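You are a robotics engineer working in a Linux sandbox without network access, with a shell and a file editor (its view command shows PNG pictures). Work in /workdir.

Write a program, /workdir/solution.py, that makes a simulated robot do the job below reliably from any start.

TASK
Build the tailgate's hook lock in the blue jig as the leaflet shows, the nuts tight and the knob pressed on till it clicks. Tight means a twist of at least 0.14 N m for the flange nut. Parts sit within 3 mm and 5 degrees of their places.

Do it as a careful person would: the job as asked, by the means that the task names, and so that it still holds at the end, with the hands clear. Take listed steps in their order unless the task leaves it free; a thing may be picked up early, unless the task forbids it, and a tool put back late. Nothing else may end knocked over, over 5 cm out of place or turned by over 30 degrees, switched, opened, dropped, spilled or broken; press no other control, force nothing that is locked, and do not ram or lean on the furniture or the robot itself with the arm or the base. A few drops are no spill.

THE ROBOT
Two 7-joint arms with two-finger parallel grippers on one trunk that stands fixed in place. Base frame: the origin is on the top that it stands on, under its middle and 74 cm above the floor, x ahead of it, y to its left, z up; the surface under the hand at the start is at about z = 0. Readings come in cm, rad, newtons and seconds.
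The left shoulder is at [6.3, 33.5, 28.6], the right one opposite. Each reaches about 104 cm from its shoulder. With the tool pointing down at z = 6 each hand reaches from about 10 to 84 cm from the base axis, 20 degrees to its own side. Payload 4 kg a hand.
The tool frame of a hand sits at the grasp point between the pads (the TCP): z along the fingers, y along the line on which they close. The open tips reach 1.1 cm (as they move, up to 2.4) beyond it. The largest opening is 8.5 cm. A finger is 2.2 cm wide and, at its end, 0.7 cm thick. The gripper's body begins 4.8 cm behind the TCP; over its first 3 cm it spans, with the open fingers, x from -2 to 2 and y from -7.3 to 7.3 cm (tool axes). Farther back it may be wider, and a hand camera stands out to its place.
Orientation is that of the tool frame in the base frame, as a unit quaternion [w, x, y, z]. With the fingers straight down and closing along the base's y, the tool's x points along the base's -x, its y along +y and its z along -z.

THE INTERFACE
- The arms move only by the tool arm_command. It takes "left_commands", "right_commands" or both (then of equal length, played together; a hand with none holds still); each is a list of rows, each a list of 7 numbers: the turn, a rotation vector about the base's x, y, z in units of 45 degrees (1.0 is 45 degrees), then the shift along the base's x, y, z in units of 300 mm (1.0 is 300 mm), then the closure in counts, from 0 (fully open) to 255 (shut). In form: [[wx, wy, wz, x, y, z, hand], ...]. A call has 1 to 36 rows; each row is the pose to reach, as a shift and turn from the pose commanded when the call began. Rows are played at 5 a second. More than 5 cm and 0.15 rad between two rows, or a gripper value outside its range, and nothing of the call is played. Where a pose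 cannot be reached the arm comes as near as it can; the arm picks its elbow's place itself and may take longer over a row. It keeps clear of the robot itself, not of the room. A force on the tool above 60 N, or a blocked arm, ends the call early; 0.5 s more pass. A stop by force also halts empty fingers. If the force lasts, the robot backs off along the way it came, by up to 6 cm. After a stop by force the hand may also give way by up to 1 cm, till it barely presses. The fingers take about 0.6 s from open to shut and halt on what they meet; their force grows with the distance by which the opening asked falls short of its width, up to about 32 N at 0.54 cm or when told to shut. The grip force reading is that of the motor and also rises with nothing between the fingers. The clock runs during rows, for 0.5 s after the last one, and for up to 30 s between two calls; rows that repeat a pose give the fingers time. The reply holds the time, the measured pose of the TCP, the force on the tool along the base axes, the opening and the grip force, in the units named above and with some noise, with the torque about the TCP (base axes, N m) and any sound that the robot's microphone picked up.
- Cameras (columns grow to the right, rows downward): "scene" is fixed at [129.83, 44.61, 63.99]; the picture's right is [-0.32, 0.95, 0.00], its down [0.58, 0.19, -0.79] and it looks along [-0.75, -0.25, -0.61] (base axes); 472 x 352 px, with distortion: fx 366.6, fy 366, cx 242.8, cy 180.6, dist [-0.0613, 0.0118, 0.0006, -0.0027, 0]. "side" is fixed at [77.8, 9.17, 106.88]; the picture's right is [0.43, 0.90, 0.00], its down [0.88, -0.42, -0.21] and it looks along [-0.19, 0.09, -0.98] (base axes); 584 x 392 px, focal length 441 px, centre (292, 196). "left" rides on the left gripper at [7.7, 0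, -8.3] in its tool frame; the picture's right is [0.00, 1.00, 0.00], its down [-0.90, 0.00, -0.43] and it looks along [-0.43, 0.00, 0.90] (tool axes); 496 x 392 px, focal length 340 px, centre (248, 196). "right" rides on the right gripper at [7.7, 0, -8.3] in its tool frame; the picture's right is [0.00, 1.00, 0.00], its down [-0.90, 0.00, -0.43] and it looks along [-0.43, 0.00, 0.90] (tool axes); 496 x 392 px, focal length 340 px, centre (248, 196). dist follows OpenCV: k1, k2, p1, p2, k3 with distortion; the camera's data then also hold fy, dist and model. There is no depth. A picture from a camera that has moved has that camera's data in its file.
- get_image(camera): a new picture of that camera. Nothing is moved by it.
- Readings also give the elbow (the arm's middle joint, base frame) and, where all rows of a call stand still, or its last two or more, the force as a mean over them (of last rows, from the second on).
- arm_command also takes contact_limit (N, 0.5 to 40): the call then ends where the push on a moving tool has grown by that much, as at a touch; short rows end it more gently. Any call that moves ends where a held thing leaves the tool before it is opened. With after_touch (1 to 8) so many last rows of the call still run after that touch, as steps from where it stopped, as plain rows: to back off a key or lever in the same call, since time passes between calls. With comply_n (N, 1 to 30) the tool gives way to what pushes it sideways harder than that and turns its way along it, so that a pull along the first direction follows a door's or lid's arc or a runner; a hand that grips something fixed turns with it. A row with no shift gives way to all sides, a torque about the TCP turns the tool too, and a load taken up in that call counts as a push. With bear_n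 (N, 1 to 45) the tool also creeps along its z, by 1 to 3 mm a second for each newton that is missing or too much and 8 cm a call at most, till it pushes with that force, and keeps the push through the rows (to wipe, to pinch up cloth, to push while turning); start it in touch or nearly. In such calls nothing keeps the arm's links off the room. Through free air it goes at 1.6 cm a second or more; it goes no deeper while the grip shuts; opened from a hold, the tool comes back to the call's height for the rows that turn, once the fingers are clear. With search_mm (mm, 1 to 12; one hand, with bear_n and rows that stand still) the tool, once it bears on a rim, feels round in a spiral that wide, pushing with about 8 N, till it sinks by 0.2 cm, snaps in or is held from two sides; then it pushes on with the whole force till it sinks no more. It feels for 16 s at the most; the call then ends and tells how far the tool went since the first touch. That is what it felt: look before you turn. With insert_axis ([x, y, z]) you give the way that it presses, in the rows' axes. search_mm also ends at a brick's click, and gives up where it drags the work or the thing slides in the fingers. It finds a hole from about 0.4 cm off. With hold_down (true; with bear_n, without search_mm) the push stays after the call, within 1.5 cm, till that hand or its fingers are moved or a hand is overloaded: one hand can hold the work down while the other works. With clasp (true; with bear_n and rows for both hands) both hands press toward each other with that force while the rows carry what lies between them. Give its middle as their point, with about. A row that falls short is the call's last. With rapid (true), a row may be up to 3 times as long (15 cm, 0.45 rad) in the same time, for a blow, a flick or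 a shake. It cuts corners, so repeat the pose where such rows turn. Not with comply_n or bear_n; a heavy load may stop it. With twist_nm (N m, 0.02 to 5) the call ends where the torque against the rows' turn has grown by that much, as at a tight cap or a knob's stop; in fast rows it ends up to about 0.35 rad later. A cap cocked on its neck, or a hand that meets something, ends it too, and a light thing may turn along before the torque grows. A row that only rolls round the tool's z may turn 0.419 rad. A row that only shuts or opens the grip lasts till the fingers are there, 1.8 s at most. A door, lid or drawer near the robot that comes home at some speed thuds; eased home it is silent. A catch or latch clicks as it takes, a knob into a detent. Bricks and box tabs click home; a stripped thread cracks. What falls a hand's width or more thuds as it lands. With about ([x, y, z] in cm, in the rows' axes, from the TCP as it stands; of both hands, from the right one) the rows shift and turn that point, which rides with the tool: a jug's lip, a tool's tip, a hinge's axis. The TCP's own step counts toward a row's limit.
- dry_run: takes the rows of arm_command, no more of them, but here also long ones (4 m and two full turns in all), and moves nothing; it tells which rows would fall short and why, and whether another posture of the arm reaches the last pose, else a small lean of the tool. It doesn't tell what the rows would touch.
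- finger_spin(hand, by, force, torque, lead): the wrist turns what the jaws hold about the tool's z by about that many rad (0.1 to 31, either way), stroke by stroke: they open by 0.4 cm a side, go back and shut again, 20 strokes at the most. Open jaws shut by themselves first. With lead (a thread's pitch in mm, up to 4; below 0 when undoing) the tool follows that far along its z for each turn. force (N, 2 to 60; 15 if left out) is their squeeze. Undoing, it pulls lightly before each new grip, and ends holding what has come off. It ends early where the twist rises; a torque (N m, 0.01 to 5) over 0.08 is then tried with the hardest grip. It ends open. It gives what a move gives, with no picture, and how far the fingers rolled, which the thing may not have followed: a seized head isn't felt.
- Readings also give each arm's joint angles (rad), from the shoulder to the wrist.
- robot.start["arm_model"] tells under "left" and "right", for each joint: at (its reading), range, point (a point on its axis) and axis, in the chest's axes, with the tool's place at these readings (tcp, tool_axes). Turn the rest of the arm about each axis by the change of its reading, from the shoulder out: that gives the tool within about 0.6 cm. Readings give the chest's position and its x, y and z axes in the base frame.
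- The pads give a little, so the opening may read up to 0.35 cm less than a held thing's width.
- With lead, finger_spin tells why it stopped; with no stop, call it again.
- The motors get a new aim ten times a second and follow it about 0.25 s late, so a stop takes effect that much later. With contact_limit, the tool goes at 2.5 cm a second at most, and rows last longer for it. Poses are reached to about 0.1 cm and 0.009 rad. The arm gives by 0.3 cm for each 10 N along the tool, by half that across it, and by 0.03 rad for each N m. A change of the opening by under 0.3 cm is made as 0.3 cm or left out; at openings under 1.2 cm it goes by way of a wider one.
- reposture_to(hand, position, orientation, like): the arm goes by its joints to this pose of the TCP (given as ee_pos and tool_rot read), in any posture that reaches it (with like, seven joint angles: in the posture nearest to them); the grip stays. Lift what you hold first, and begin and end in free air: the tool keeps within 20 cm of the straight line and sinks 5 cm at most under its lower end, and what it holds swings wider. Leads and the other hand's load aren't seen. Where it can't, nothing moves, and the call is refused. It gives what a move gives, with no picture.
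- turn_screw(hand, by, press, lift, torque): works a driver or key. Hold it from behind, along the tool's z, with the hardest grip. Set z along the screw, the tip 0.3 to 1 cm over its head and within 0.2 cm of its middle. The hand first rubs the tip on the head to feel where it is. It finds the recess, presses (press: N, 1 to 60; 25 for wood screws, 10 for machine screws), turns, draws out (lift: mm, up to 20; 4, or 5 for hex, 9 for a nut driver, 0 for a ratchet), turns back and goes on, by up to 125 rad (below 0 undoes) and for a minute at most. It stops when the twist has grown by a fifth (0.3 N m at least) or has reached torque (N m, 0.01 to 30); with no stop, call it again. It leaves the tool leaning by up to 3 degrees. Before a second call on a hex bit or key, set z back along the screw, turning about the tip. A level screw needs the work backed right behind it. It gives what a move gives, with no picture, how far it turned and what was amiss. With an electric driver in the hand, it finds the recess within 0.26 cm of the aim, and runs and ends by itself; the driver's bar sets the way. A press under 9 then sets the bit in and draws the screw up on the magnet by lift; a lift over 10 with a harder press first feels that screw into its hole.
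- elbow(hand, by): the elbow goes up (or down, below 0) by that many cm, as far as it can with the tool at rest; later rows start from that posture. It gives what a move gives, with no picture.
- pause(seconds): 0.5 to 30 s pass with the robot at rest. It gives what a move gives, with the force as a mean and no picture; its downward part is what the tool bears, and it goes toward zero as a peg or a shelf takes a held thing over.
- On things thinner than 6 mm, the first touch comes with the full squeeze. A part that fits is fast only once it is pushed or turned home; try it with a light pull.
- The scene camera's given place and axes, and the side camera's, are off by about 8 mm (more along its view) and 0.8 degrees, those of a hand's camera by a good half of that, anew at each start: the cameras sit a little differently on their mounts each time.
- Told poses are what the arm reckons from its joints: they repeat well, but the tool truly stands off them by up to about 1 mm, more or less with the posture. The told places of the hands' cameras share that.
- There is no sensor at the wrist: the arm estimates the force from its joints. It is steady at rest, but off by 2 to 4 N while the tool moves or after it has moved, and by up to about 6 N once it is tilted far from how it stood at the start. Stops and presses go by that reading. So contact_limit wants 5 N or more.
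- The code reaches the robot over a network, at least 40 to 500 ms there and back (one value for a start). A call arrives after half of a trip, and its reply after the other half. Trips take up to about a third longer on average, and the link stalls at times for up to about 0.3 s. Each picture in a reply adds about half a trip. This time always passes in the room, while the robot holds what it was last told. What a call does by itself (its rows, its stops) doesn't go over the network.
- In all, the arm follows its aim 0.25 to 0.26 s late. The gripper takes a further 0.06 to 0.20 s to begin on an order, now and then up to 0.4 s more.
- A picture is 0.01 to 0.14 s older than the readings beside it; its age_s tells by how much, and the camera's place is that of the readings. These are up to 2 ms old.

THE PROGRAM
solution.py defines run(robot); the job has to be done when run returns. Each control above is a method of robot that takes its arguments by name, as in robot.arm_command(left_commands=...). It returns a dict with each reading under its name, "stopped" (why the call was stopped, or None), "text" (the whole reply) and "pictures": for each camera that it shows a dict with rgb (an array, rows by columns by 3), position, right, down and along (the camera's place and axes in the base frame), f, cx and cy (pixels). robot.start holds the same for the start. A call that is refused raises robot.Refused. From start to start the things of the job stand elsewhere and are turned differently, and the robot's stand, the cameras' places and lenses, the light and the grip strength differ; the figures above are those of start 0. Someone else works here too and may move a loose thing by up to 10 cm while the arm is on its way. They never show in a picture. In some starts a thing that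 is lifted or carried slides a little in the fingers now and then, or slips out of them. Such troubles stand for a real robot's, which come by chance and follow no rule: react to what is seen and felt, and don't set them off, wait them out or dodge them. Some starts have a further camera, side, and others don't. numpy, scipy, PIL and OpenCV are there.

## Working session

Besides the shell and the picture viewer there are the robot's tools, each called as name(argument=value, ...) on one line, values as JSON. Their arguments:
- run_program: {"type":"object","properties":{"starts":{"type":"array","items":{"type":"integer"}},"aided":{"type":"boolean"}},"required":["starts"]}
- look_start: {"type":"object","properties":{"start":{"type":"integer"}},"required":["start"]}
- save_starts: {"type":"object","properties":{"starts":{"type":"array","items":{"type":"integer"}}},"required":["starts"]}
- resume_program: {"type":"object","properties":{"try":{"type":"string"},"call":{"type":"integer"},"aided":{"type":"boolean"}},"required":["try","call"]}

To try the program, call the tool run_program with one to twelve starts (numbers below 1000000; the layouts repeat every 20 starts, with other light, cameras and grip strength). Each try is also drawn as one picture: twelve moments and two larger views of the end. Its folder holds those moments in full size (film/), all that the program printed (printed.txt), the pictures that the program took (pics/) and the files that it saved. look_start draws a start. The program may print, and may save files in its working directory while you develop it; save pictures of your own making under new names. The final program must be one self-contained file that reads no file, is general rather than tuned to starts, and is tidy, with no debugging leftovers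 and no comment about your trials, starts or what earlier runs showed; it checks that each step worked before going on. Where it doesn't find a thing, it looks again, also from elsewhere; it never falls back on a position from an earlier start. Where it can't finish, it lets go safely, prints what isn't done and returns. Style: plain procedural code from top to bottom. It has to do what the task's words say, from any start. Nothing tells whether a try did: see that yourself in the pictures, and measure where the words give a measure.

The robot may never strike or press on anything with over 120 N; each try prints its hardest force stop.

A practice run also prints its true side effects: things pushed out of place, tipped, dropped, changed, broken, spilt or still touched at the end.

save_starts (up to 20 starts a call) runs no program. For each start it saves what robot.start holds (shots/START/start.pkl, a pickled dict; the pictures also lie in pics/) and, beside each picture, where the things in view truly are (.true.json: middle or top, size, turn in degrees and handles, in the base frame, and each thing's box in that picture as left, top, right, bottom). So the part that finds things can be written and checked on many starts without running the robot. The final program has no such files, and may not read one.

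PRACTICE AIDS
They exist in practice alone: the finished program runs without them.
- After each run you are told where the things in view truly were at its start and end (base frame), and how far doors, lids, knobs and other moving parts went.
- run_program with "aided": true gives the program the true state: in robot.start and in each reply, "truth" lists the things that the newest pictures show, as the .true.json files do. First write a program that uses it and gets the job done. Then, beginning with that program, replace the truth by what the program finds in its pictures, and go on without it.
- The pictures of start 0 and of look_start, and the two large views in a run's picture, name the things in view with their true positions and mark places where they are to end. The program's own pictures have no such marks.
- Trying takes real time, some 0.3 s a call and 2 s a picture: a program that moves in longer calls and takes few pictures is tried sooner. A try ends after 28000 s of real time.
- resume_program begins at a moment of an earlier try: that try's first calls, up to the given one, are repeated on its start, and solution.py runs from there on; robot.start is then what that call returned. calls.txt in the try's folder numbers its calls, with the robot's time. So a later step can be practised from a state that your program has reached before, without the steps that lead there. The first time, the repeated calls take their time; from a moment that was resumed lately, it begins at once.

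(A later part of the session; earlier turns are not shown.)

```bash
cd /workdir && cat x_exp.py; for r in 49 40 33; do echo "== $r"; awk '/step 6 lever/{f=1} f' runs/028_start$r/log.txt | grep -E "CHECKPOINT|# (seat|stuck|grip|plan|SLIP|settle|down)|search|bear" | cut -c1-260 | head -90; done
```

```text
_lower = lower
def lower(goal, tight=(), spiral=2):
    if tight and S.held.kind in ('hook', 'lever') and S.held.tries == 1:
        a = np.random.default_rng().uniform(0, 7); note('offset', a); goal = frame(0.15 * about(2, a)[0]) @ goal
    return _lower(goal, tight, spiral)
_do2 = do_step
def do_step(number): return number < 8 and _do2(number)
== 49
CHECKPOINT 191 step 6 lever
   # plan lever 10.07 False [94.121 30.027  2.764] 32.0
   # grip lever 0.98 [ 0.036 -0.001  0.023 -0.002 -0.001 -0.002] 2.0
   # grip lever 0.973 [ 0.001  0.002 -0.009 -0.002 -0.004  0.   ] 2.0
   # grip lever 0.98 [ 0.001 -0.001  0.007  0.     0.001  0.   ] 2.0
   # down 0.062 [59.     0.    -0.043]
   # plan lever 1.01 True [56.226  1.57   2.524] 0.071
   # grip lever 0.971 [-0.003  0.008  0.    -0.007 -0.    -0.001] 2.0
   # grip lever 0.969 [ 0.002 -0.003 -0.012 -0.001 -0.001  0.   ] 2.0
   # grip lever 0.965 [ 0.003  0.001 -0.004 -0.    -0.001  0.   ] 2.0
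   # grip lever 0.955 [-0.    -0.001  0.    -0.001  0.    -0.   ] 2.0
   # stuck 2.939
229 t=444.2 arm_co 2r d=[0. 0. 0.] w=[0. 0. 0.] g=254 {'bear_n': 9, 'search_mm': 2, 'insert_axis': [0, 0, -1]} -> [42.83, 15.58, 4.29] F [0.6, -1.2, -2.8] T [0.3, 0.21, 0.13] op 2.0 28.5 stopped in row 2: it sank and bears again, or is held from two sides | th
   # grip lever 0.937 [ 0.003  0.004  0.019 -0.     0.    -0.001] 2.0
   # grip lever 0.937 [-0.001  0.     0.003  0.     0.     0.   ] 2.0
   # grip lever 0.956 [-0. -0.  0.  0.  0.  0.] 2.0
   # seat [ 0.225 -0.056  0.016  0.004  0.009 -0.007] [ 0.6 -1.2 -2.8]
   # settle lever 0.972 [ 0.228 -0.031  0.    -0.     0.    -0.007]
CHECKPOINT 234 step 7 hook
   # plan hook 3.137 True [72.811 31.736  2.534] 0.0
   # grip hook 0.956 [-0.018  0.025 -0.015  0.002 -0.003  0.007] 1.96
   # grip hook 0.969 [-0.001  0.003  0.003  0.002  0.001 -0.   ] 1.96
   # grip hook 0.943 [ 0.002  0.004 -0.008  0.002 -0.     0.001] 1.96
   # grip hook 0.949 [-0.007  0.001  0.011  0.004  0.001 -0.001] 1.96
   # stuck 1.826
254 t=499.3 arm_co 2r d=[0. 0. 0.] w=[0. 0. 0.] g=254 {'bear_n': 9, 'search_mm': 2, 'insert_axis': [0, 0, -1]} -> [58.49, 14.06, 5.63] F [3.7, -3.2, 6.3] T [0.41, 0.27, 0.03] op 1.93 28.5  | the left tool went since the first touch: [0.11, 0.04, -0.34]
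   # grip hook 0.857 [ 0.216 -0.101  0.928 -0.042 -0.241 -0.024] 1.93
   # grip hook 0.959 [ 0.003 -0.013  0.005 -0.015 -0.004 -0.004] 1.93
   # grip hook 0.954 [ 0.001 -0.004  0.001 -0.005 -0.001 -0.001] 1.93
   # seat [ 0.06   0.027  2.465  0.108  0.239 -0.023] [ 3.7 -3.2  6.3]
   # plan hook 3.576 True [58.629 14.087  5.52 ] -12.405
   # grip hook 0.958 [-0.045  0.024 -0.015  0.002  0.006  0.005] 1.96
   # grip hook 0.936 [ 0.019  0.026 -0.005  0.     0.     0.008] 1.96
   # grip hook 0.928 [ 0.004 -0.002 -0.003 -0.002 -0.002  0.001] 1.96
   # grip hook 0.924 [-0.008  0.002  0.011  0.001  0.001 -0.001] 1.96
   # stuck 2.476
292 t=570.5 arm_co 2r d=[0. 0. 0.] w=[0. 0. 0.] g=254 {'bear_n': 9, 'search_mm': 2, 'insert_axis': [0, 0, -1]} -> [58.34, 14.01, 5.93] F [0.8, -0.6, -0.3] T [0.16, 0.28, -0.18] op 1.96 28.8 stopped in row 2: it sank and bears again, or is held from two sides |
   # grip hook 0.884 [ 0.062 -0.036  0.972 -0.04  -0.275 -0.006] 1.96
   # grip hook 0.964 [ 0.003 -0.012  0.007 -0.014 -0.005 -0.004] 1.96
   # grip hook 0.956 [ 0.003 -0.008  0.008 -0.009 -0.006 -0.002] 1.96
   # seat [ 0.073 -0.074  2.799  0.135  0.275 -0.019] [ 0.8 -0.6 -0.3]
   # grip hook 0.964 [ 0.    -0.001 -0.038  0.001  0.005 -0.   ] 1.96
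   # grip hook 0.964 [-0.001 -0.01  -0.015 -0.005 -0.001 -0.   ] 1.96
   # stuck 2.413
302 t=589.8 arm_co 2r d=[0. 0. 0.] w=[0. 0. 0.] g=254 {'bear_n': 9, 'search_mm': 3, 'insert_axis': [0, 0, -1]} -> [57.79, 14.49, 4.35] F [0.3, -0.8, -0.3] T [0.25, 0.29, -0.01] op 1.96 28.6 stopped in row 2: it sank and bears again, or is held from two sides |
   # grip hook 0.963 [ 0.068 -0.016  0.114 -0.009 -0.02  -0.003] 1.96
   # grip hook 0.962 [ 0.002 -0.003  0.008 -0.003 -0.002 -0.   ] 1.96
   # grip hook 0.969 [ 0.     0.     0.004 -0.001 -0.001  0.   ] 1.96
   # seat [0.076 0.104 0.052 0.025 0.012 0.002] [ 0.3 -0.8 -0.3]
   # settle hook 0.983 [0.135 0.102 0.    0.    0.    0.   ]
   # settle back plate 0.971 [-0.012  0.017  0.     0.     0.     0.001]
   # settle buffer 0.937 [-0.025 -0.037  0.     0.    -0.     0.003]
   # settle bush 0.955 [ 0.031 -0.009  0.     0.     0.    -0.001]
   # settle bush 0.948 [ 0.071  0.008  0.     0.     0.    -0.   ]
   # settle lever 0.989 [ 0.002 -0.013  0.001  0.     0.     0.   ]
   # settle hook 0.964 [ 0.009 -0.013  0.001 -0.    -0.     0.002]
CHECKPOINT 314 end
== 40
CHECKPOINT 190 step 6 lever
   # plan lever 2.909 True [83.01  29.621  2.854] 16.0
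   # grip lever 0.988 [ 0.041  0.021 -0.112  0.008 -0.011  0.005] 2.01
   # grip lever 0.977 [-0.002  0.003 -0.013 -0.     0.006 -0.   ] 2.01
   # grip lever 0.957 [ 0.004 -0.004 -0.019 -0.004  0.003 -0.001] 2.01
   # grip lever 0.982 [ 0.003 -0.002 -0.006 -0.001 -0.002  0.   ] 2.01
   # stuck 2.954
211 t=398.6 arm_co 2r d=[0. 0. 0.] w=[0. 0. 0.] g=254 {'bear_n': 9, 'search_mm': 2, 'insert_axis': [0, 0, -1]} -> [41.88, 15.66, 5.9] F [0.7, 0.1, 1.0] T [-0.01, 0.52, -0.1] op 2.01 23.6 stopped in row 2: it sank and bears again, or is held from two sides | th
   # grip lever 0.913 [-0.039  0.02   0.57  -0.006  0.151 -0.006] 2.01
   # grip lever 0.927 [-0.007  0.005  0.031  0.006  0.015 -0.001] 2.01
   # stuck 0.738
215 t=421.0 arm_co 2r d=[0. 0. 0.] w=[0. 0. 0.] g=254 {'bear_n': 9, 'search_mm': 2, 'insert_axis': [0, 0, -1]} -> [42.46, 15.79, 4.57] F [-2.7, -2.8, 4.4] T [-0.22, 0.19, 0.08] op 2.01 23.8  | the left tool went since the first touch: [0.01, 0.01, -0.07]
   # grip lever 0.975 [ 0.034 -0.017  0.034  0.001 -0.012  0.005] 2.01
   # grip lever 0.97 [-0.001  0.001  0.008  0.002 -0.     0.   ] 2.01
   # grip lever 0.955 [-0.001  0.     0.002  0.001 -0.     0.   ] 2.01
   # seat [ 0.242  0.017  0.023 -0.003  0.01  -0.006] [-2.7 -2.8  4.4]
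   # settle lever 0.924 [ 0.207 -0.009  0.    -0.     0.    -0.007]
CHECKPOINT 220 step 7 hook
   # plan hook 9.538 False [88.91  19.149  2.879] 32.0
   # grip hook 0.976 [-0.016  0.015  0.03   0.002  0.006 -0.004] 1.92
   # grip hook 0.958 [-0.     0.009 -0.007 -0.     0.001 -0.003] 1.89
   # grip hook 0.982 [ 0.003  0.002 -0.007 -0.002 -0.    -0.002] 1.89
   # down 0.043 [26.    3.   -0.02]
   # plan hook 3.364 True [22.736  0.282  2.595] -0.311
   # grip hook 0.953 [ 0.032  0.008 -0.017  0.009  0.003 -0.   ] 1.96
   # grip hook 0.942 [ 0.    -0.002 -0.004 -0.     0.001 -0.001] 1.96
   # grip hook 0.851 [ 0.006  0.011 -0.002  0.001 -0.003  0.003] 1.96
   # grip hook 0.878 [-0.003  0.006  0.006  0.003  0.001  0.001] 1.96
   # stuck 2.006
260 t=520.7 arm_co 2r d=[0. 0. 0.] w=[0. 0. 0.] g=254 {'bear_n': 9, 'search_mm': 2, 'insert_axis': [0, 0, -1]} -> [58.54, 14.01, 5.89] F [-1.4, 9.6, 6.1] T [-0.05, 0.44, -0.48] op 1.92 23.5  | the left tool went since the first touch: [0.21, -0.11, -0.23]
   # grip hook 0.862 [ 0.195 -0.119  1.005 -0.03  -0.256 -0.03 ] 1.92
   # grip hook 0.948 [ 0.002 -0.016  0.008 -0.016 -0.005 -0.005] 1.92
   # grip hook 0.935 [ 0.003 -0.008  0.002 -0.009 -0.002 -0.003] 1.92
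   # seat [ 0.073 -0.057  2.78   0.119  0.272 -0.024] [-1.4  9.6  6.1]
   # grip hook 0.928 [-0.013  0.008 -0.146 -0.007  0.033  0.004] 1.92
   # grip hook 0.94 [-0.003  0.011 -0.028 -0.001  0.003  0.002] 1.92
   # grip hook 0.947 [ 0.037  0.009  0.051  0.002 -0.018  0.004] 1.92
   # seat [-0.055 -0.02   0.133  0.     0.013 -0.003] [-1.5  0.5  2.6]
   # settle hook 0.953 [-0.083  0.03   0.     0.     0.    -0.002]
   # settle back plate 0.964 [ 0.01  -0.005  0.001  0.     0.     0.003]
   # settle buffer 0.919 [ 0.    -0.     0.     0.    -0.    -0.001]
   # settle bush 0.943 [-0.016 -0.011  0.     0.    -0.     0.   ]
   # settle bush 0.934 [ 0.063 -0.007  0.     0.     0.    -0.   ]
   # settle lever 0.984 [ 0.     0.001  0.001  0.     0.    -0.009]
   # settle hook 0.982 [-0.018 -0.006  0.001 -0.    -0.     0.004]
CHECKPOINT 281 end
== 33
CHECKPOINT 197 step 6 lever
   # plan lever 2.074 True [ 28.873 -29.101   2.729] -8.0
   # grip lever 0.962 [-0.011 -0.011  0.015 -0.    -0.001 -0.001] 1.99
   # grip lever 0.948 [ 0.003  0.001 -0.003 -0.    -0.    -0.   ] 1.99
   # grip lever 0.916 [ 0.012 -0.002 -0.009  0.001 -0.001 -0.001] 1.99
   # grip lever 0.941 [ 0.003  0.001 -0.002 -0.001 -0.     0.   ] 1.99
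   # stuck 2.999
218 t=383.9 arm_co 2r d=[0. 0. 0.] w=[0. 0. 0.] g=254 {'bear_n': 9, 'search_mm': 2, 'insert_axis': [0, 0, -1]} -> [57.94, -15.62, 6.06] F [0.5, -1.2, -2.1] T [0.02, 0.06, 0.25] op 1.99 29.9 stopped in row 2: it sank and bears again, or is held from two sides |
   # grip lever 0.872 [ 0.05   0.012  0.477  0.02  -0.146  0.001] 1.99
   # grip lever 0.951 [-0.     0.001 -0.001  0.001 -0.     0.   ] 1.99
   # grip lever 0.935 [-0.004 -0.005  0.004 -0.002  0.001 -0.   ] 1.99
   # seat [-0.04   0.041  0.135 -0.001 -0.005  0.003] [-0.6 -1.8  2.1]
   # settle lever 0.943 [-0.104  0.021  0.    -0.    -0.     0.002]
CHECKPOINT 225 step 7 hook
   # plan hook 10.188 False [ 11.583 -21.419   2.832] -24.0
   # grip hook 0.981 [-0.037  0.031 -0.031  0.002 -0.002 -0.009] 1.93
   # grip hook 0.983 [ 0.     0.007 -0.002  0.001  0.    -0.001] 1.88
   # grip hook 0.986 [ 0.     0.002 -0.001  0.    -0.    -0.001] 1.88
   # down 0.059 [29.    -3.    -0.038]
   # plan hook 3.558 True [27.554 -6.934  2.62 ] 0.078
   # grip hook 0.912 [ 0.017  0.012 -0.009  0.003 -0.009  0.004] 1.96
   # grip hook 0.954 [-0.002  0.005 -0.006  0.004  0.003 -0.   ] 1.96
   # grip hook 0.84 [ 0.005  0.     0.003 -0.005 -0.004  0.001] 1.96
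   # grip hook 0.851 [ 0.001  0.005  0.006  0.003 -0.001  0.002] 1.96
   # grip hook 0.938 [-0.003 -0.004 -0.016 -0.001  0.005 -0.001] 1.96
   # seat [-0.105 -0.034  0.04  -0.003  0.    -0.001] [ 0.3 -0.5  0.4]
   # settle hook 0.913 [-0.082 -0.032  0.    -0.    -0.     0.   ]
   # settle back plate 0.929 [-0.015  0.015  0.    -0.    -0.     0.001]
   # settle buffer 0.957 [-0.016 -0.003  0.    -0.     0.    -0.001]
   # settle bush 0.916 [-0.074 -0.015  0.     0.    -0.     0.   ]
   # settle bush 0.929 [-0.087  0.013  0.    -0.    -0.    -0.001]
   # settle lever 0.961 [ 0.003 -0.013  0.001 -0.    -0.    -0.001]
   # settle hook 0.912 [ 0.023 -0.005  0.    -0.     0.     0.001]
CHECKPOINT 274 end
```

```bash
cd /workdir && awk '/step 6 lever/{f=1} /step 7 hook/{f=0} f' runs/024_start36/log.txt | grep -v image | cut -c1-220 | head -70; ls runs | grep -E "start(16|36|56)$"
```

```text
CHECKPOINT 186 step 6 lever
187 t=330.3 arm_co 2r d=[0. 0. 0.] w=[0. 0. 0.] g=200  -> [54.16, -15.71, 5.37] F [-0.5, 0.7, 2.3] T [-0.13, -0.03, -0.02] op 1.79 0.1  | 
188 t=331.6 arm_co 2r d=[-0.018 -0.005  5.959] w=[ 0. -0. -0.] g=200  -> [54.11, -15.73, 11.38] F [-0.7, 0.5, 2.0] T [-0.05, 0.02, -0.11] op 1.79 0.0  | 
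189 t=338.6 repost   -> [7.22, -17.34, 12.92] F [-0.5, 1.6, 1.9] T [-0.07, -0.07, 0.1] op 1.79 0.0  | 
191 t=340.3 arm_co 2r d=[-3.594  1.764  0.016] w=[-0.006 -0.003  0.001] g=200  -> [3.58, -15.6, 12.89] F [0.2, 0.4, 0.9] T [0.04, -0.13, -0.06] op 1.79 0.0  | 
   # review lever 0.977 [  9.133 -22.965  -0.063] True
   # plan lever 3.513 False [  1.51  -20.947   3.765] -32.0
193 t=342.3 arm_co 3r d=[-2.102 -5.363 -6.732] w=[0.002 0.001 0.001] g=200  -> [1.53, -21.01, 6.22] F [-2.3, 1.7, 0.8] T [-0.24, -0.31, 0.22] op 1.79 0.1  | 
   # still 0.898
195 t=344.8 arm_co 7r d=[-0.006  0.019 -2.434] w=[0.001 0.001 0.   ] g=200 {'contact_limit': 9} -> [1.45, -20.95, 3.75] F [-1.6, 1.7, 1.7] T [-0.02, -0.36, 0.06] op 1.79 0.1  | 
196 t=346.1 arm_co 2r d=[0. 0. 0.] w=[0. 0. 0.] g=254  -> [1.46, -20.95, 3.75] F [-1.1, 1.6, 2.2] T [0.0, -0.23, 0.07] op 0.99 43.3  | 
   # grip lever 0.962 [-0.082 -0.004  0.054  0.004  0.005  0.007] 0.99
198 t=348.8 arm_co 8r d=[-0.022 -0.002  3.993] w=[-0.001 -0.001 -0.001] g=254 {'contact_limit': 11.2} -> [1.45, -20.94, 7.77] F [-1.9, 1.5, 0.0] T [-0.06, -0.12, 0.03] op 0.99 42.5  | 
   # grip lever 0.987 [-0.001 -0.002 -0.    -0.001  0.001 -0.   ] 0.99
200 t=353.2 arm_co 3r d=[-0.007  0.007  8.947] w=[-0.001  0.001 -0.   ] g=254  -> [1.48, -20.95, 16.66] F [-0.9, 2.7, -0.3] T [-0.18, -0.06, 0.32] op 0.99 42.9  | 
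201 t=356.9 repost   -> [36.08, -2.48, 16.64] F [0.9, -1.6, -1.0] T [0.17, -0.1, 0.2] op 0.99 42.8  | 
202 t=358.4 arm_co 4r d=[-0.022  0.039 -9.937] w=[0.001 0.003 0.002] g=254  -> [35.99, -2.44, 6.76] F [2.6, -1.4, 1.1] T [0.04, 0.09, 0.31] op 0.99 42.6  | 
   # grip lever 0.957 [ 0.002  0.002 -0.012 -0.001 -0.003 -0.001] 0.99
204 t=359.6 arm_co 1r d=[ 0.021  0.017 -0.519] w=[-0.003  0.001  0.001] g=254  -> [36.09, -2.4, 6.27] F [0.5, -1.2, 0.2] T [-0.08, -0.18, 0.2] op 0.99 42.9  | 
205 t=363.2 arm_co 14r d=[-0.009 -0.007 -2.571] w=[-0.001  0.    -0.   ] g=254 {'contact_limit': 6} -> [36.01, -2.42, 3.76] F [1.5, -1.3, 0.0] T [0.16, 0.19, 0.17] op 0.99 42.9  | 
   # down 0.083 [29.    -6.    -0.094]
206 t=364.5 arm_co 2r d=[0. 0. 0.] w=[0. 0. 0.] g=200  -> [36.04, -2.44, 3.65] F [1.3, -1.4, 1.3] T [0.07, 0.16, 0.13] op 1.79 0.1  | 
207 t=365.7 arm_co 2r d=[-0.003 -0.012  2.938] w=[-0.001  0.003  0.001] g=200  -> [35.98, -2.35, 6.55] F [1.9, -1.7, 1.7] T [-0.08, 0.1, 0.23] op 1.79 0.0  | 
208 t=367.1 arm_co 2r d=[0. 0. 0.] w=[0. 0. 0.] g=171  -> [35.99, -2.36, 6.53] F [1.7, -1.8, 1.6] T [-0.07, 0.1, 0.22] op 2.81 0.2  | 
209 t=371.3 repost   -> [33.47, -7.42, 10.49] F [-0.8, 0.8, 1.4] T [0.04, -0.13, 0.01] op 2.81 0.0  | 
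211 t=373.0 arm_co 3r d=[-3.475  6.051  0.001] w=[-0.003 -0.001  0.   ] g=171  -> [29.99, -1.36, 10.47] F [-0.9, -0.3, 2.3] T [-0.17, -0.07, -0.08] op 2.81 0.1  | 
   # review lever 0.971 [28.982 -5.979 -0.03 ] True
   # plan lever 0.755 True [31.772 -4.395  2.544] -0.174
213 t=374.9 arm_co 2r d=[ 1.778 -3.029 -4.541] w=[ 0.001 -0.001 -0.006] g=171  -> [31.79, -4.37, 5.9] F [-0.8, -0.3, 1.7] T [-0.06, -0.18, 0.02] op 2.81 0.0  | 
   # still 0.939
215 t=377.9 arm_co 9r d=[-0.005 -0.008 -3.386] w=[-0.    -0.001 -0.001] g=171 {'contact_limit': 9} -> [31.73, -4.46, 2.53] F [-0.5, 1.7, 1.5] T [-0.29, -0.06, 0.02] op 2.81 0.1  | 
216 t=379.3 arm_co 2r d=[0. 0. 0.] w=[0. 0. 0.] g=254  -> [31.74, -4.44, 2.57] F [-1.1, 2.3, 1.4] T [-0.24, -0.25, 0.06] op 2.0 43.0  | 
   # grip lever 0.929 [-0.001 -0.01  -0.025  0.002  0.003  0.001] 2.0
218 t=382.1 arm_co 9r d=[-0.014 -0.018  4.021] w=[-0.001 -0.001  0.   ] g=254 {'contact_limit': 11.2} -> [31.7, -4.46, 6.54] F [-1.5, -0.3, 0.3] T [0.04, -0.24, 0.07] op 2.0 43.0  | 
   # grip lever 0.914 [ 0.006  0.001 -0.009 -0.    -0.001 -0.   ] 2.0
220 t=385.2 repost   -> [57.37, -15.7, 13.75] F [-0.1, 0.1, 0.7] T [0.12, 0.06, 0.06] op 2.0 43.1  | 
   # grip lever 0.929 [ 0.006 -0.003 -0.002  0.001 -0.002 -0.001] 2.0
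   # lock [-0.034 -0.072 -0.048 -0.    -0.    -0.001]
   # lock [-0.007  0.009  0.    -0.    -0.    -0.003]
222 t=386.7 arm_co 2r d=[-0.045 -0.09  -3.993] w=[ 0.002 -0.003  0.003] g=254  -> [57.33, -15.81, 9.81] F [0.7, -1.2, 1.0] T [0.18, 0.1, 0.03] op 2.0 43.4  | 
   # grip lever 0.928 [-0.001  0.002 -0.002  0.001  0.001 -0.   ] 2.0
   # lock [-0.015  0.032 -0.004 -0.    -0.     0.   ]
   # lock [-0.005  0.012  0.    -0.     0.    -0.003]
224 t=388.2 arm_co 1r d=[-0.02  0.04 -0.02] w=[-0.     0.002 -0.003] g=254  -> [57.3, -15.78, 9.75] F [0.3, -0.6, 0.7] T [0.08, 0.21, 0.11] op 2.0 42.9  | 
225 t=393.9 arm_co 36r d=[ 0.002  0.007 -5.54 ] w=[-0.     0.002  0.001] g=254 {'contact_limit': 6} -> [57.3, -15.76, 7.15] F [-0.1, 0.1, 0.3] T [-0.04, -0.01, -0.03] op 2.0 43.1 stopped in row 25: TOUCH | 
   # stuck 3.011
226 t=413.0 arm_co 2r d=[0. 0. 0.] w=[0. 0. 0.] g=254 {'bear_n': 9, 'search_mm': 2, 'insert_axis': [0, 0, -1]} -> [57.49, -15.73, 4.28] F [-0.9, 3.3, 6.2] T [0.14, -0.05, 0.1] op 2.0 42.6  | the right tool went since the
   # grip lever 0.919 [-0.006  0.001  0.029 -0.    -0.     0.   ] 2.0
   # seat [ 0.198  0.063  0.144 -0.    -0.003 -0.013] [-0.9  3.3  6.2]
228 t=415.4 arm_co 2r d=[0. 0. 0.] w=[0. 0. 0.] g=171  -> [57.47, -15.73, 4.28] F [-0.3, -0.4, 1.8] T [0.07, -0.09, 0.05] op 2.83 0.1  | 
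229 t=416.9 arm_co 3r d=[-0.014  0.     3.832] w=[ 0.001 -0.     0.   ] g=171  -> [57.39, -16.07, 7.71] F [-0.6, -0.4, 1.5] T [0.14, -0.12, -0.03] op 2.83 0.1  | 
   # lock [-0.016  0.002 -0.022 -0.     0.    -0.   ]
   # lock [ 0.015  0.005  0.    -0.     0.     0.004]
   # settle lever 0.938 [ 0.114  0.059  0.    -0.     0.    -0.013]
009_start16
024_start36
027_start56
028_start56
```

```bash
cd /workdir && grep -h "# plan \(lever\|hook\|cover\|link bar\)" runs/02[4-8]_*/log.txt | grep False | sort | awk '{print}' | head -120
```

```text
   # plan cover plate 10.91 False [ 84.482 -10.598   2.822] 24.0
   # plan cover plate 13.183 False [83.095  2.826  3.464] 40.0
   # plan cover plate 2.81 False [ 84.402 -10.426   2.723] 24.0
   # plan cover plate 3.088 False [83.585 -2.6    2.839] 32.0
   # plan cover plate 5.014 False [83.213  2.882  3.414] 40.0
   # plan cover plate 6.783 False [76.461 -7.789  3.059] 7.999
   # plan hook 1.014 False [72.154 32.35   2.611] -0.0
   # plan hook 10.188 False [ 11.583 -21.419   2.832] -24.0
   # plan hook 2.381 False [80.766 26.198  2.797] 8.0
   # plan hook 3.169 False [82.461 21.529  2.78 ] 16.0
   # plan hook 4.782 False [ 11.587 -21.411   2.804] -24.001
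   # plan hook 6.442 False [72.169 32.202  2.657] 0.0
   # plan hook 9.538 False [88.91  19.149  2.879] 32.0
   # plan hook 9.543 False [88.903 19.13   2.836] 32.0
   # plan lever 1.696 False [85.748 33.246  3.854] 24.0
   # plan lever 1.828 False [83.634 27.359  3.762] 16.0
   # plan lever 1.912 False [89.558 19.846  3.85 ] 32.0
   # plan lever 1.912 False [90.32  34.341  3.858] 32.0
   # plan lever 10.008 False [ 19.07  -24.372   2.866] -32.0
   # plan lever 10.07 False [94.121 30.027  2.764] 32.0
   # plan lever 10.194 False [89.577 19.794  3.881] 32.0
   # plan lever 10.194 False [90.418 34.444  3.928] 32.0
   # plan lever 10.62 False [94.424 28.882  3.411] 56.0
   # plan lever 12.194 False [  9.789 -21.372   2.734] -32.0
   # plan lever 12.194 False [ 10.303 -20.487   2.738] -32.0
   # plan lever 12.228 False [ 10.108 -20.906   2.736] -32.0
   # plan lever 12.234 False [  9.589 -21.742   2.696] -32.0
   # plan lever 12.32 False [  9.305 -22.172   2.715] -32.0
   # plan lever 12.439 False [  9.159 -22.747   2.727] -32.0
   # plan lever 12.539 False [  8.836 -23.123   2.669] -32.0
   # plan lever 12.753 False [  8.586 -23.53    2.713] -32.0
   # plan lever 12.822 False [ -0.796 -23.066   3.815] -32.0
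   # plan lever 12.993 False [  8.257 -23.923   2.709] -32.0
   # plan lever 2.112 False [90.434 10.845  3.877] 32.0
   # plan lever 2.209 False [88.426 29.94   4.034] 24.0
   # plan lever 2.336 False [94.422 28.781  3.488] 56.0
   # plan lever 3.513 False [  1.51  -20.947   3.765] -32.0
   # plan lever 41.797 False [  1.536 -20.903   3.79 ] -32.0
   # plan lever 42.369 False [89.64  32.241  3.457] 56.002
   # plan lever 42.533 False [95.352 33.906  3.73 ] 48.0
   # plan lever 43.674 False [  2.64  -18.389   2.888] -24.0
   # plan lever 43.909 False [ -5.084 -19.176   3.614] -48.0
   # plan lever 44.859 False [ -0.569 -22.256   3.627] -47.711
   # plan lever 45.705 False [  2.197 -18.288   2.847] -24.206
   # plan lever 52.368 False [-14.435 -20.388   3.797] -56.241
   # plan lever 9.355 False [92.49  24.421  2.801] 32.0
   # plan lever 9.979 False [85.743 33.101  3.94 ] 24.0
   # plan lever 9.979 False [86.587 21.633  4.01 ] 24.0
   # plan lever 9.979 False [88.443 29.94   4.069] 24.0
   # plan lever 9.979 False [88.473 29.984  3.849] 24.0
   # plan lever 9.987 False [94.134 30.038  2.741] 32.0
   # plan link bar 7.548 False [53.426 -2.506  2.63 ] -0.0
```

```bash
cd /workdir && grep -l "plan lever 42" runs/02[4-8]_*/log.txt; for f in $(grep -l "plan lever 42" runs/02[4-8]_*/log.txt); do echo $f; awk '/step 6 lever/{f=1} /step 7 hook/{f=0} f' $f | grep -E "# (plan|grip|SLIP|down)|contact_limit" | cut -c1-200 | head -50; done
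```

```text
runs/027_start49/log.txt
runs/027_start49/log.txt
   # plan lever 9.987 False [94.134 30.038  2.741] 32.0
   # plan lever 42.533 False [95.352 33.906  3.73 ] 48.0
213 t=368.8 arm_co 6r d=[-0.011  0.011 -2.367] w=[ 0.    -0.001 -0.   ] g=200 {'contact_limit': 9} -> [95.34, 33.96, 3.8] F [0.5, -1.4, 2.5] T [0.14, 0.29, 0.19] op 1.8 0.1  | 
   # grip lever 0.952 [ 0.005  0.05  -0.019 -0.001 -0.001 -0.005] 1.0
216 t=372.1 arm_co 5r d=[-2.006 -0.002  0.034] w=[-0.001  0.     0.001] g=254 {'contact_limit': 15} -> [93.31, 33.93, 3.77] F [0.4, -0.4, 2.5] T [0.22, 0.33, 0.06] op 1.0 29.3  | 
217 t=373.7 arm_co 5r d=[-2.021 -0.02  -0.021] w=[ 0.001 -0.    -0.001] g=254 {'contact_limit': 15} -> [91.3, 33.89, 3.79] F [1.9, -1.4, 2.1] T [0.47, 0.28, 0.01] op 1.0 28.9  | 
218 t=375.3 arm_co 5r d=[-2.007 -0.034  0.014] w=[-0.     0.001  0.001] g=254 {'contact_limit': 15} -> [89.35, 33.87, 3.77] F [1.0, 0.4, 1.9] T [0.2, 0.43, 0.02] op 1.0 29.1  | 
   # plan lever 42.369 False [89.64  32.241  3.457] 56.002
229 t=396.2 arm_co 7r d=[-0.     0.012 -2.482] w=[-0.    -0.     0.002] g=200 {'contact_limit': 9} -> [89.61, 32.26, 3.47] F [-0.6, -0.9, 1.8] T [-0.46, 0.44, 0.5] op 1.84 0.0  | 
   # grip lever 0.993 [ 0.109  0.032 -0.107 -0.003 -0.002 -0.01 ] 1.0
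232 t=399.1 arm_co 5r d=[-2.001  0.013  0.076] w=[-0.     0.     0.004] g=254 {'contact_limit': 15} -> [87.63, 32.18, 3.57] F [-1.4, -0.9, 2.4] T [-0.28, 0.57, 0.3] op 1.0 29.3  | 
233 t=400.8 arm_co 5r d=[-2.    -0.035  0.   ] w=[ 0.002 -0.    -0.001] g=254 {'contact_limit': 15} -> [85.67, 32.25, 3.58] F [0.3, -0.4, 1.7] T [-0.12, 0.4, 0.29] op 1.0 29.0  | 
234 t=402.2 arm_co 4r d=[-1.972  0.054  0.007] w=[-0.001 -0.001 -0.001] g=254 {'contact_limit': 15} -> [83.72, 32.25, 3.57] F [0.1, -0.8, 2.5] T [-0.27, 0.62, 0.44] op 1.0 29.2  | 
   # plan lever 4.35 True [88.823 33.774  2.74 ] 23.692
245 t=418.1 arm_co 9r d=[-0.02   0.001 -3.474] w=[ 0.001 -0.001 -0.001] g=171 {'contact_limit': 9} -> [88.81, 33.76, 2.69] F [1.1, -0.3, 0.0] T [0.17, 0.31, -0.01] op 2.84 0.1  | 
   # grip lever 0.98 [ 0.054  0.007  0.012  0.004 -0.003  0.002] 2.0
248 t=421.8 arm_co 9r d=[0.001 0.014 4.003] w=[ 0.     0.002 -0.004] g=254 {'contact_limit': 11.2} -> [88.83, 33.82, 6.74] F [-1.2, -0.3, -1.0] T [0.19, 0.05, -0.1] op 2.0 29.1  | 
   # grip lever 0.98 [-0.001  0.    -0.003  0.002 -0.     0.001] 2.0
   # grip lever 0.979 [ 0.002 -0.001 -0.008 -0.    -0.    -0.   ] 2.0
   # grip lever 0.971 [-0.003 -0.002 -0.005 -0.002 -0.001 -0.   ] 2.0
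255 t=435.1 arm_co 36r d=[-0.013 -0.006 -5.651] w=[-0.     0.001  0.001] g=254 {'contact_limit': 6} -> [42.2, 15.65, 7.33] F [-0.8, -0.5, -0.5] T [0.22, 0.21, 0.01] op 2.0 28.9 stopped in row 22: TOUC
257 t=441.7 arm_co 9r d=[ 0.135 -0.119 -1.613] w=[0.015 0.051 0.021] g=254 {'contact_limit': 6} -> [41.88, 15.83, 5.91] F [1.2, -1.2, -1.7] T [0.17, 0.34, 0.31] op 2.04 28.4 stopped in row 2: TOUCH | 
   # grip lever 0.877 [-0.022 -0.076  0.456 -0.044  0.092  0.021] 2.0
260 t=462.8 arm_co 15r d=[ 0.27 -0.14  4.32] w=[0.023 0.058 0.025] g=254 {'contact_limit': 11.2} -> [41.77, 16.04, 9.72] F [0.6, -0.7, -0.4] T [0.26, 0.46, 0.1] op 2.0 29.1  | 
   # grip lever 0.957 [-0.044  0.068  0.112  0.022  0.036 -0.015] 2.0
   # grip lever 0.977 [-0.005  0.007  0.026  0.009  0.015 -0.002] 2.0
266 t=472.2 arm_co 36r d=[-0.055 -0.018 -5.528] w=[-0.     0.     0.001] g=254 {'contact_limit': 6} -> [42.29, 15.7, 7.27] F [1.0, 0.0, -1.3] T [0.11, 0.54, 0.07] op 2.0 28.8 stopped in row 24: TOUCH 
268 t=479.1 arm_co 11r d=[ 0.111 -0.082 -1.766] w=[0.01  0.043 0.016] g=254 {'contact_limit': 6} -> [42.22, 15.8, 6.07] F [-0.3, -0.6, -0.5] T [0.26, 0.12, -0.01] op 2.04 29.1 stopped in row 3: TOUCH 
   # grip lever 0.907 [-0.058  0.011  0.327  0.018  0.119 -0.002] 2.0
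271 t=492.2 arm_co 14r d=[-0.12 -0.18  4.  ] w=[0.004 0.004 0.017] g=254 {'contact_limit': 11.2} -> [42.33, 15.69, 9.86] F [0.6, -1.3, -1.1] T [0.34, 0.22, 0.09] op 2.0 29.0  | 
   # grip lever 0.951 [-0.022  0.01   0.03   0.01   0.028 -0.   ] 2.0
   # grip lever 0.925 [-0.002 -0.001  0.003  0.001  0.003 -0.   ] 2.0
277 t=500.5 arm_co 35r d=[ 0.004  0.062 -5.648] w=[0.001 0.001 0.001] g=254 {'contact_limit': 6} -> [42.75, 15.73, 7.41] F [0.6, -1.1, 0.0] T [0.31, 0.19, 0.0] op 2.0 28.9 stopped in row 21: TOUCH | 
279 t=509.4 arm_co 12r d=[ 0.19   0.007 -1.793] w=[-0.013  0.07   0.008] g=254 {'contact_limit': 6} -> [42.59, 15.69, 6.11] F [1.0, -0.3, -1.5] T [0.24, 0.33, 0.03] op 2.0 28.6 stopped in row 4: TOUCH
   # grip lever 0.852 [-0.092 -0.011  0.667 -0.001  0.208  0.003] 2.0
282 t=530.4 arm_co 14r d=[0.06 0.16 4.18] w=[-0.005  0.014 -0.014] g=254 {'contact_limit': 11.2} -> [42.69, 15.59, 9.75] F [0.4, -0.4, -1.5] T [0.27, 0.25, 0.09] op 2.0 29.2  | 
   # grip lever 0.983 [-0.     0.003  0.001 -0.001  0.    -0.001] 2.0
288 t=551.7 arm_co 13r d=[ 0.02   0.007 -2.54 ] w=[-0.    -0.001  0.001] g=254 {'contact_limit': 6} -> [55.86, 3.01, 2.78] F [0.2, -1.9, 0.4] T [0.45, 0.11, 0.15] op 2.0 28.5  | 
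   # down 0.052 [53.     3.    -0.085]
   # plan lever 1.068 True [56.287  2.981  2.555] -0.123
297 t=561.0 arm_co 9r d=[ 0.02  -0.015 -3.411] w=[0.001 0.001 0.001] g=171 {'contact_limit': 9} -> [56.25, 2.99, 2.5] F [0.7, -0.9, 1.4] T [0.49, 0.29, 0.1] op 2.76 0.2  | 
   # grip lever 0.978 [-0.037  0.008 -0.052  0.    -0.002 -0.002] 2.0
300 t=565.0 arm_co 9r d=[-0.011  0.004  4.001] w=[-0.001 -0.001 -0.001] g=254 {'contact_limit': 11.2} -> [56.33, 2.95, 6.55] F [0.5, -1.2, -2.4] T [0.47, 0.4, -0.1] op 2.0 29.0  | 
   # grip lever 0.977 [ 0.003 -0.003 -0.014 -0.001 -0.001 -0.   ] 2.0
   # grip lever 0.968 [ 0.001  0.004 -0.005 -0.    -0.001 -0.   ] 2.0
   # grip lever 0.96 [-0.001 -0.002  0.    -0.001  0.    -0.   ] 2.0
307 t=582.2 arm_co 36r d=[ 0.027 -0.064 -5.648] w=[-0.002  0.002 -0.001] g=254 {'contact_limit': 6} -> [42.8, 15.64, 7.15] F [0.1, -1.6, -0.9] T [0.44, 0.26, -0.02] op 2.0 29.0 stopped in row 22: TOUC
309 t=588.8 arm_co 5r d=[-0.044 -0.012 -0.632] w=[-0.011 -0.017  0.013] g=254 {'contact_limit': 6} -> [42.62, 15.85, 4.83] F [0.3, -0.9, -1.3] T [0.16, 0.24, -0.06] op 2.0 28.9 stopped in row 2: TOUCH
   # grip lever 0.929 [ 0.008  0.002  0.024 -0.001 -0.019 -0.002] 2.0
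```

```bash
cd /workdir && for f in runs/027_start56/log.txt; do echo $f; awk '/step 6 lever/{f=1} /step 7 hook/{f=0} f' $f | grep -E "# (plan|grip|SLIP|down)|contact_limit': 1" | cut -c1-230 | head -80; done
```

```text
runs/027_start56/log.txt
   # plan lever 12.194 False [ 10.303 -20.487   2.738] -32.0
   # grip lever 0.982 [-0.004  0.014 -0.038 -0.001 -0.001 -0.004] 2.84
202 t=390.0 arm_co 9r d=[0.02  0.035 4.013] w=[-0.     0.002 -0.001] g=254 {'contact_limit': 11.2} -> [10.37, -20.33, 3.8] F [-0.3, -0.3, -1.0] T [-0.01, -0.03, -0.18] op 0.0 31.6 stopped in row 4: the held thing left the tool | 
   # SLIPPED lever [  9.159 -22.842   0.97 ]
   # plan lever 12.228 False [ 10.108 -20.906   2.736] -32.0
   # grip lever 0.973 [-0.005  0.012 -0.04   0.001 -0.003 -0.001] 2.88
221 t=421.4 arm_co 9r d=[0.01  0.02  4.008] w=[0.    0.002 0.001] g=254 {'contact_limit': 11.2} -> [10.14, -20.83, 3.84] F [0.3, 0.8, -1.4] T [-0.07, -0.01, -0.29] op 0.0 31.4 stopped in row 4: the held thing left the tool | 
   # SLIPPED lever [  8.893 -23.27    1.042]
   # plan lever 12.194 False [  9.789 -21.372   2.734] -32.0
   # grip lever 0.964 [-0.001  0.011 -0.053  0.001 -0.001 -0.006] 2.88
240 t=449.6 arm_co 9r d=[0.    0.005 4.038] w=[0.001 0.001 0.001] g=254 {'contact_limit': 11.2} -> [9.85, -21.3, 3.85] F [0.3, 0.2, 0.3] T [0.02, -0.05, -0.22] op 0.0 31.2 stopped in row 3: the held thing left the tool | 
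   # SLIPPED lever [  8.568 -23.673   0.996]
   # plan lever 12.234 False [  9.589 -21.742   2.696] -32.0
   # grip lever 0.962 [ 0.005  0.009 -0.006  0.    -0.001 -0.002] 2.88
259 t=480.5 arm_co 9r d=[0.01  0.027 4.028] w=[-0.002  0.     0.   ] g=254 {'contact_limit': 11.2} -> [9.53, -21.78, 4.24] F [0.2, -1.1, -1.5] T [0.11, -0.01, -0.39] op 0.0 30.2 stopped in row 4: the held thing left the tool | 
   # SLIPPED lever [  8.183 -24.214   1.44 ]
   # plan lever 12.32 False [  9.305 -22.172   2.715] -32.0
   # grip lever 0.969 [ 0.008  0.012 -0.026  0.001 -0.002 -0.003] 2.88
278 t=509.4 arm_co 9r d=[0.029 0.01  4.03 ] w=[ 0.002  0.    -0.   ] g=254 {'contact_limit': 11.2} -> [9.34, -22.22, 4.35] F [0.3, -0.2, -1.7] T [-0.22, 0.12, -0.38] op 0.0 30.9 stopped in row 4: the held thing left the tool | 
   # SLIPPED lever [  7.964 -24.602   1.537]
   # plan lever 12.439 False [  9.159 -22.747   2.727] -32.0
   # grip lever 0.961 [ 0.006  0.009 -0.04   0.    -0.002 -0.002] 2.88
297 t=541.1 arm_co 9r d=[0.005 0.025 4.024] w=[ 0.001 -0.001  0.   ] g=254 {'contact_limit': 11.2} -> [9.2, -22.75, 3.86] F [0.3, -0.9, -1.7] T [0.01, 0.02, -0.48] op 0.0 27.8 stopped in row 4: the held thing left the tool | 
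   # SLIPPED lever [  7.739 -25.101   1.042]
   # plan lever 12.539 False [  8.836 -23.123   2.669] -32.0
   # grip lever 0.957 [ 0.006  0.011 -0.001 -0.    -0.003 -0.003] 2.92
316 t=569.0 arm_co 9r d=[0.035 0.032 4.006] w=[-0.002  0.003 -0.001] g=254 {'contact_limit': 11.2} -> [8.94, -23.02, 3.88] F [-1.0, 0.3, -1.6] T [-0.13, -0.11, -0.28] op 0.0 31.7 stopped in row 4: the held thing left the tool | 
   # SLIPPED lever [  7.442 -25.323   1.142]
   # plan lever 12.753 False [  8.586 -23.53    2.713] -32.0
   # grip lever 0.962 [ 0.02   0.007 -0.017 -0.001 -0.002 -0.001] 2.88
335 t=600.4 arm_co 9r d=[-0.026  0.012  4.015] w=[-0.    -0.001  0.001] g=254 {'contact_limit': 11.2} -> [8.55, -23.45, 3.82] F [-0.5, -0.1, -1.9] T [-0.15, 0.07, -0.16] op 0.0 30.2 stopped in row 4: the held thing left the tool |
   # SLIPPED lever [  7.042 -25.709   1.031]
   # plan lever 12.993 False [  8.257 -23.923   2.709] -32.0
   # grip lever 0.967 [ 0.01   0.009  0.001 -0.     0.    -0.001] 2.92
354 t=631.1 arm_co 9r d=[-0.004 -0.019  4.026] w=[-0.001 -0.002 -0.   ] g=254 {'contact_limit': 11.2} -> [8.27, -23.93, 3.84] F [-0.3, -0.1, -1.1] T [-0.17, 0.13, -0.25] op 0.0 27.4 stopped in row 4: the held thing left the tool |
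   # SLIPPED lever [  6.766 -26.124   1.046]
   # plan lever 12.822 False [ -0.796 -23.066   3.815] -32.0
   # grip lever 0.963 [0.02  0.027 0.048 0.009 0.003 0.   ] 1.0
373 t=660.6 arm_co 9r d=[ 0.015 -0.019  4.017] w=[0.002 0.003 0.002] g=254 {'contact_limit': 11.2} -> [-0.78, -23.09, 7.81] F [0.0, -0.6, -2.7] T [0.14, 0.04, -0.57] op 1.0 38.2  | 
   # grip lever 0.961 [-0.002 -0.011 -0.048 -0.006 -0.001  0.003] 1.0
   # SLIPPED lever [28.987 -5.931  2.99 ]
   # plan lever 1.117 True [32.256 -5.424  2.579] 0.0
   # grip lever 0.943 [ 0.018 -0.006 -0.021 -0.002  0.    -0.003] 2.0
396 t=701.3 arm_co 9r d=[-0.008  0.007  4.009] w=[ 0.    -0.001 -0.001] g=254 {'contact_limit': 11.2} -> [32.28, -5.35, 6.68] F [-0.5, 0.7, -1.9] T [-0.01, 0.01, -0.32] op 2.0 39.0  | 
   # grip lever 0.918 [ 0.007 -0.001 -0.012  0.    -0.001 -0.   ] 2.0
   # grip lever 0.934 [ 0.007 -0.005 -0.008  0.001 -0.002 -0.001] 2.0
   # grip lever 0.947 [-0.001  0.002  0.005 -0.     0.     0.   ] 2.0
   # grip lever 0.93 [-0.007 -0.001  0.012 -0.002  0.001  0.   ] 2.0
```

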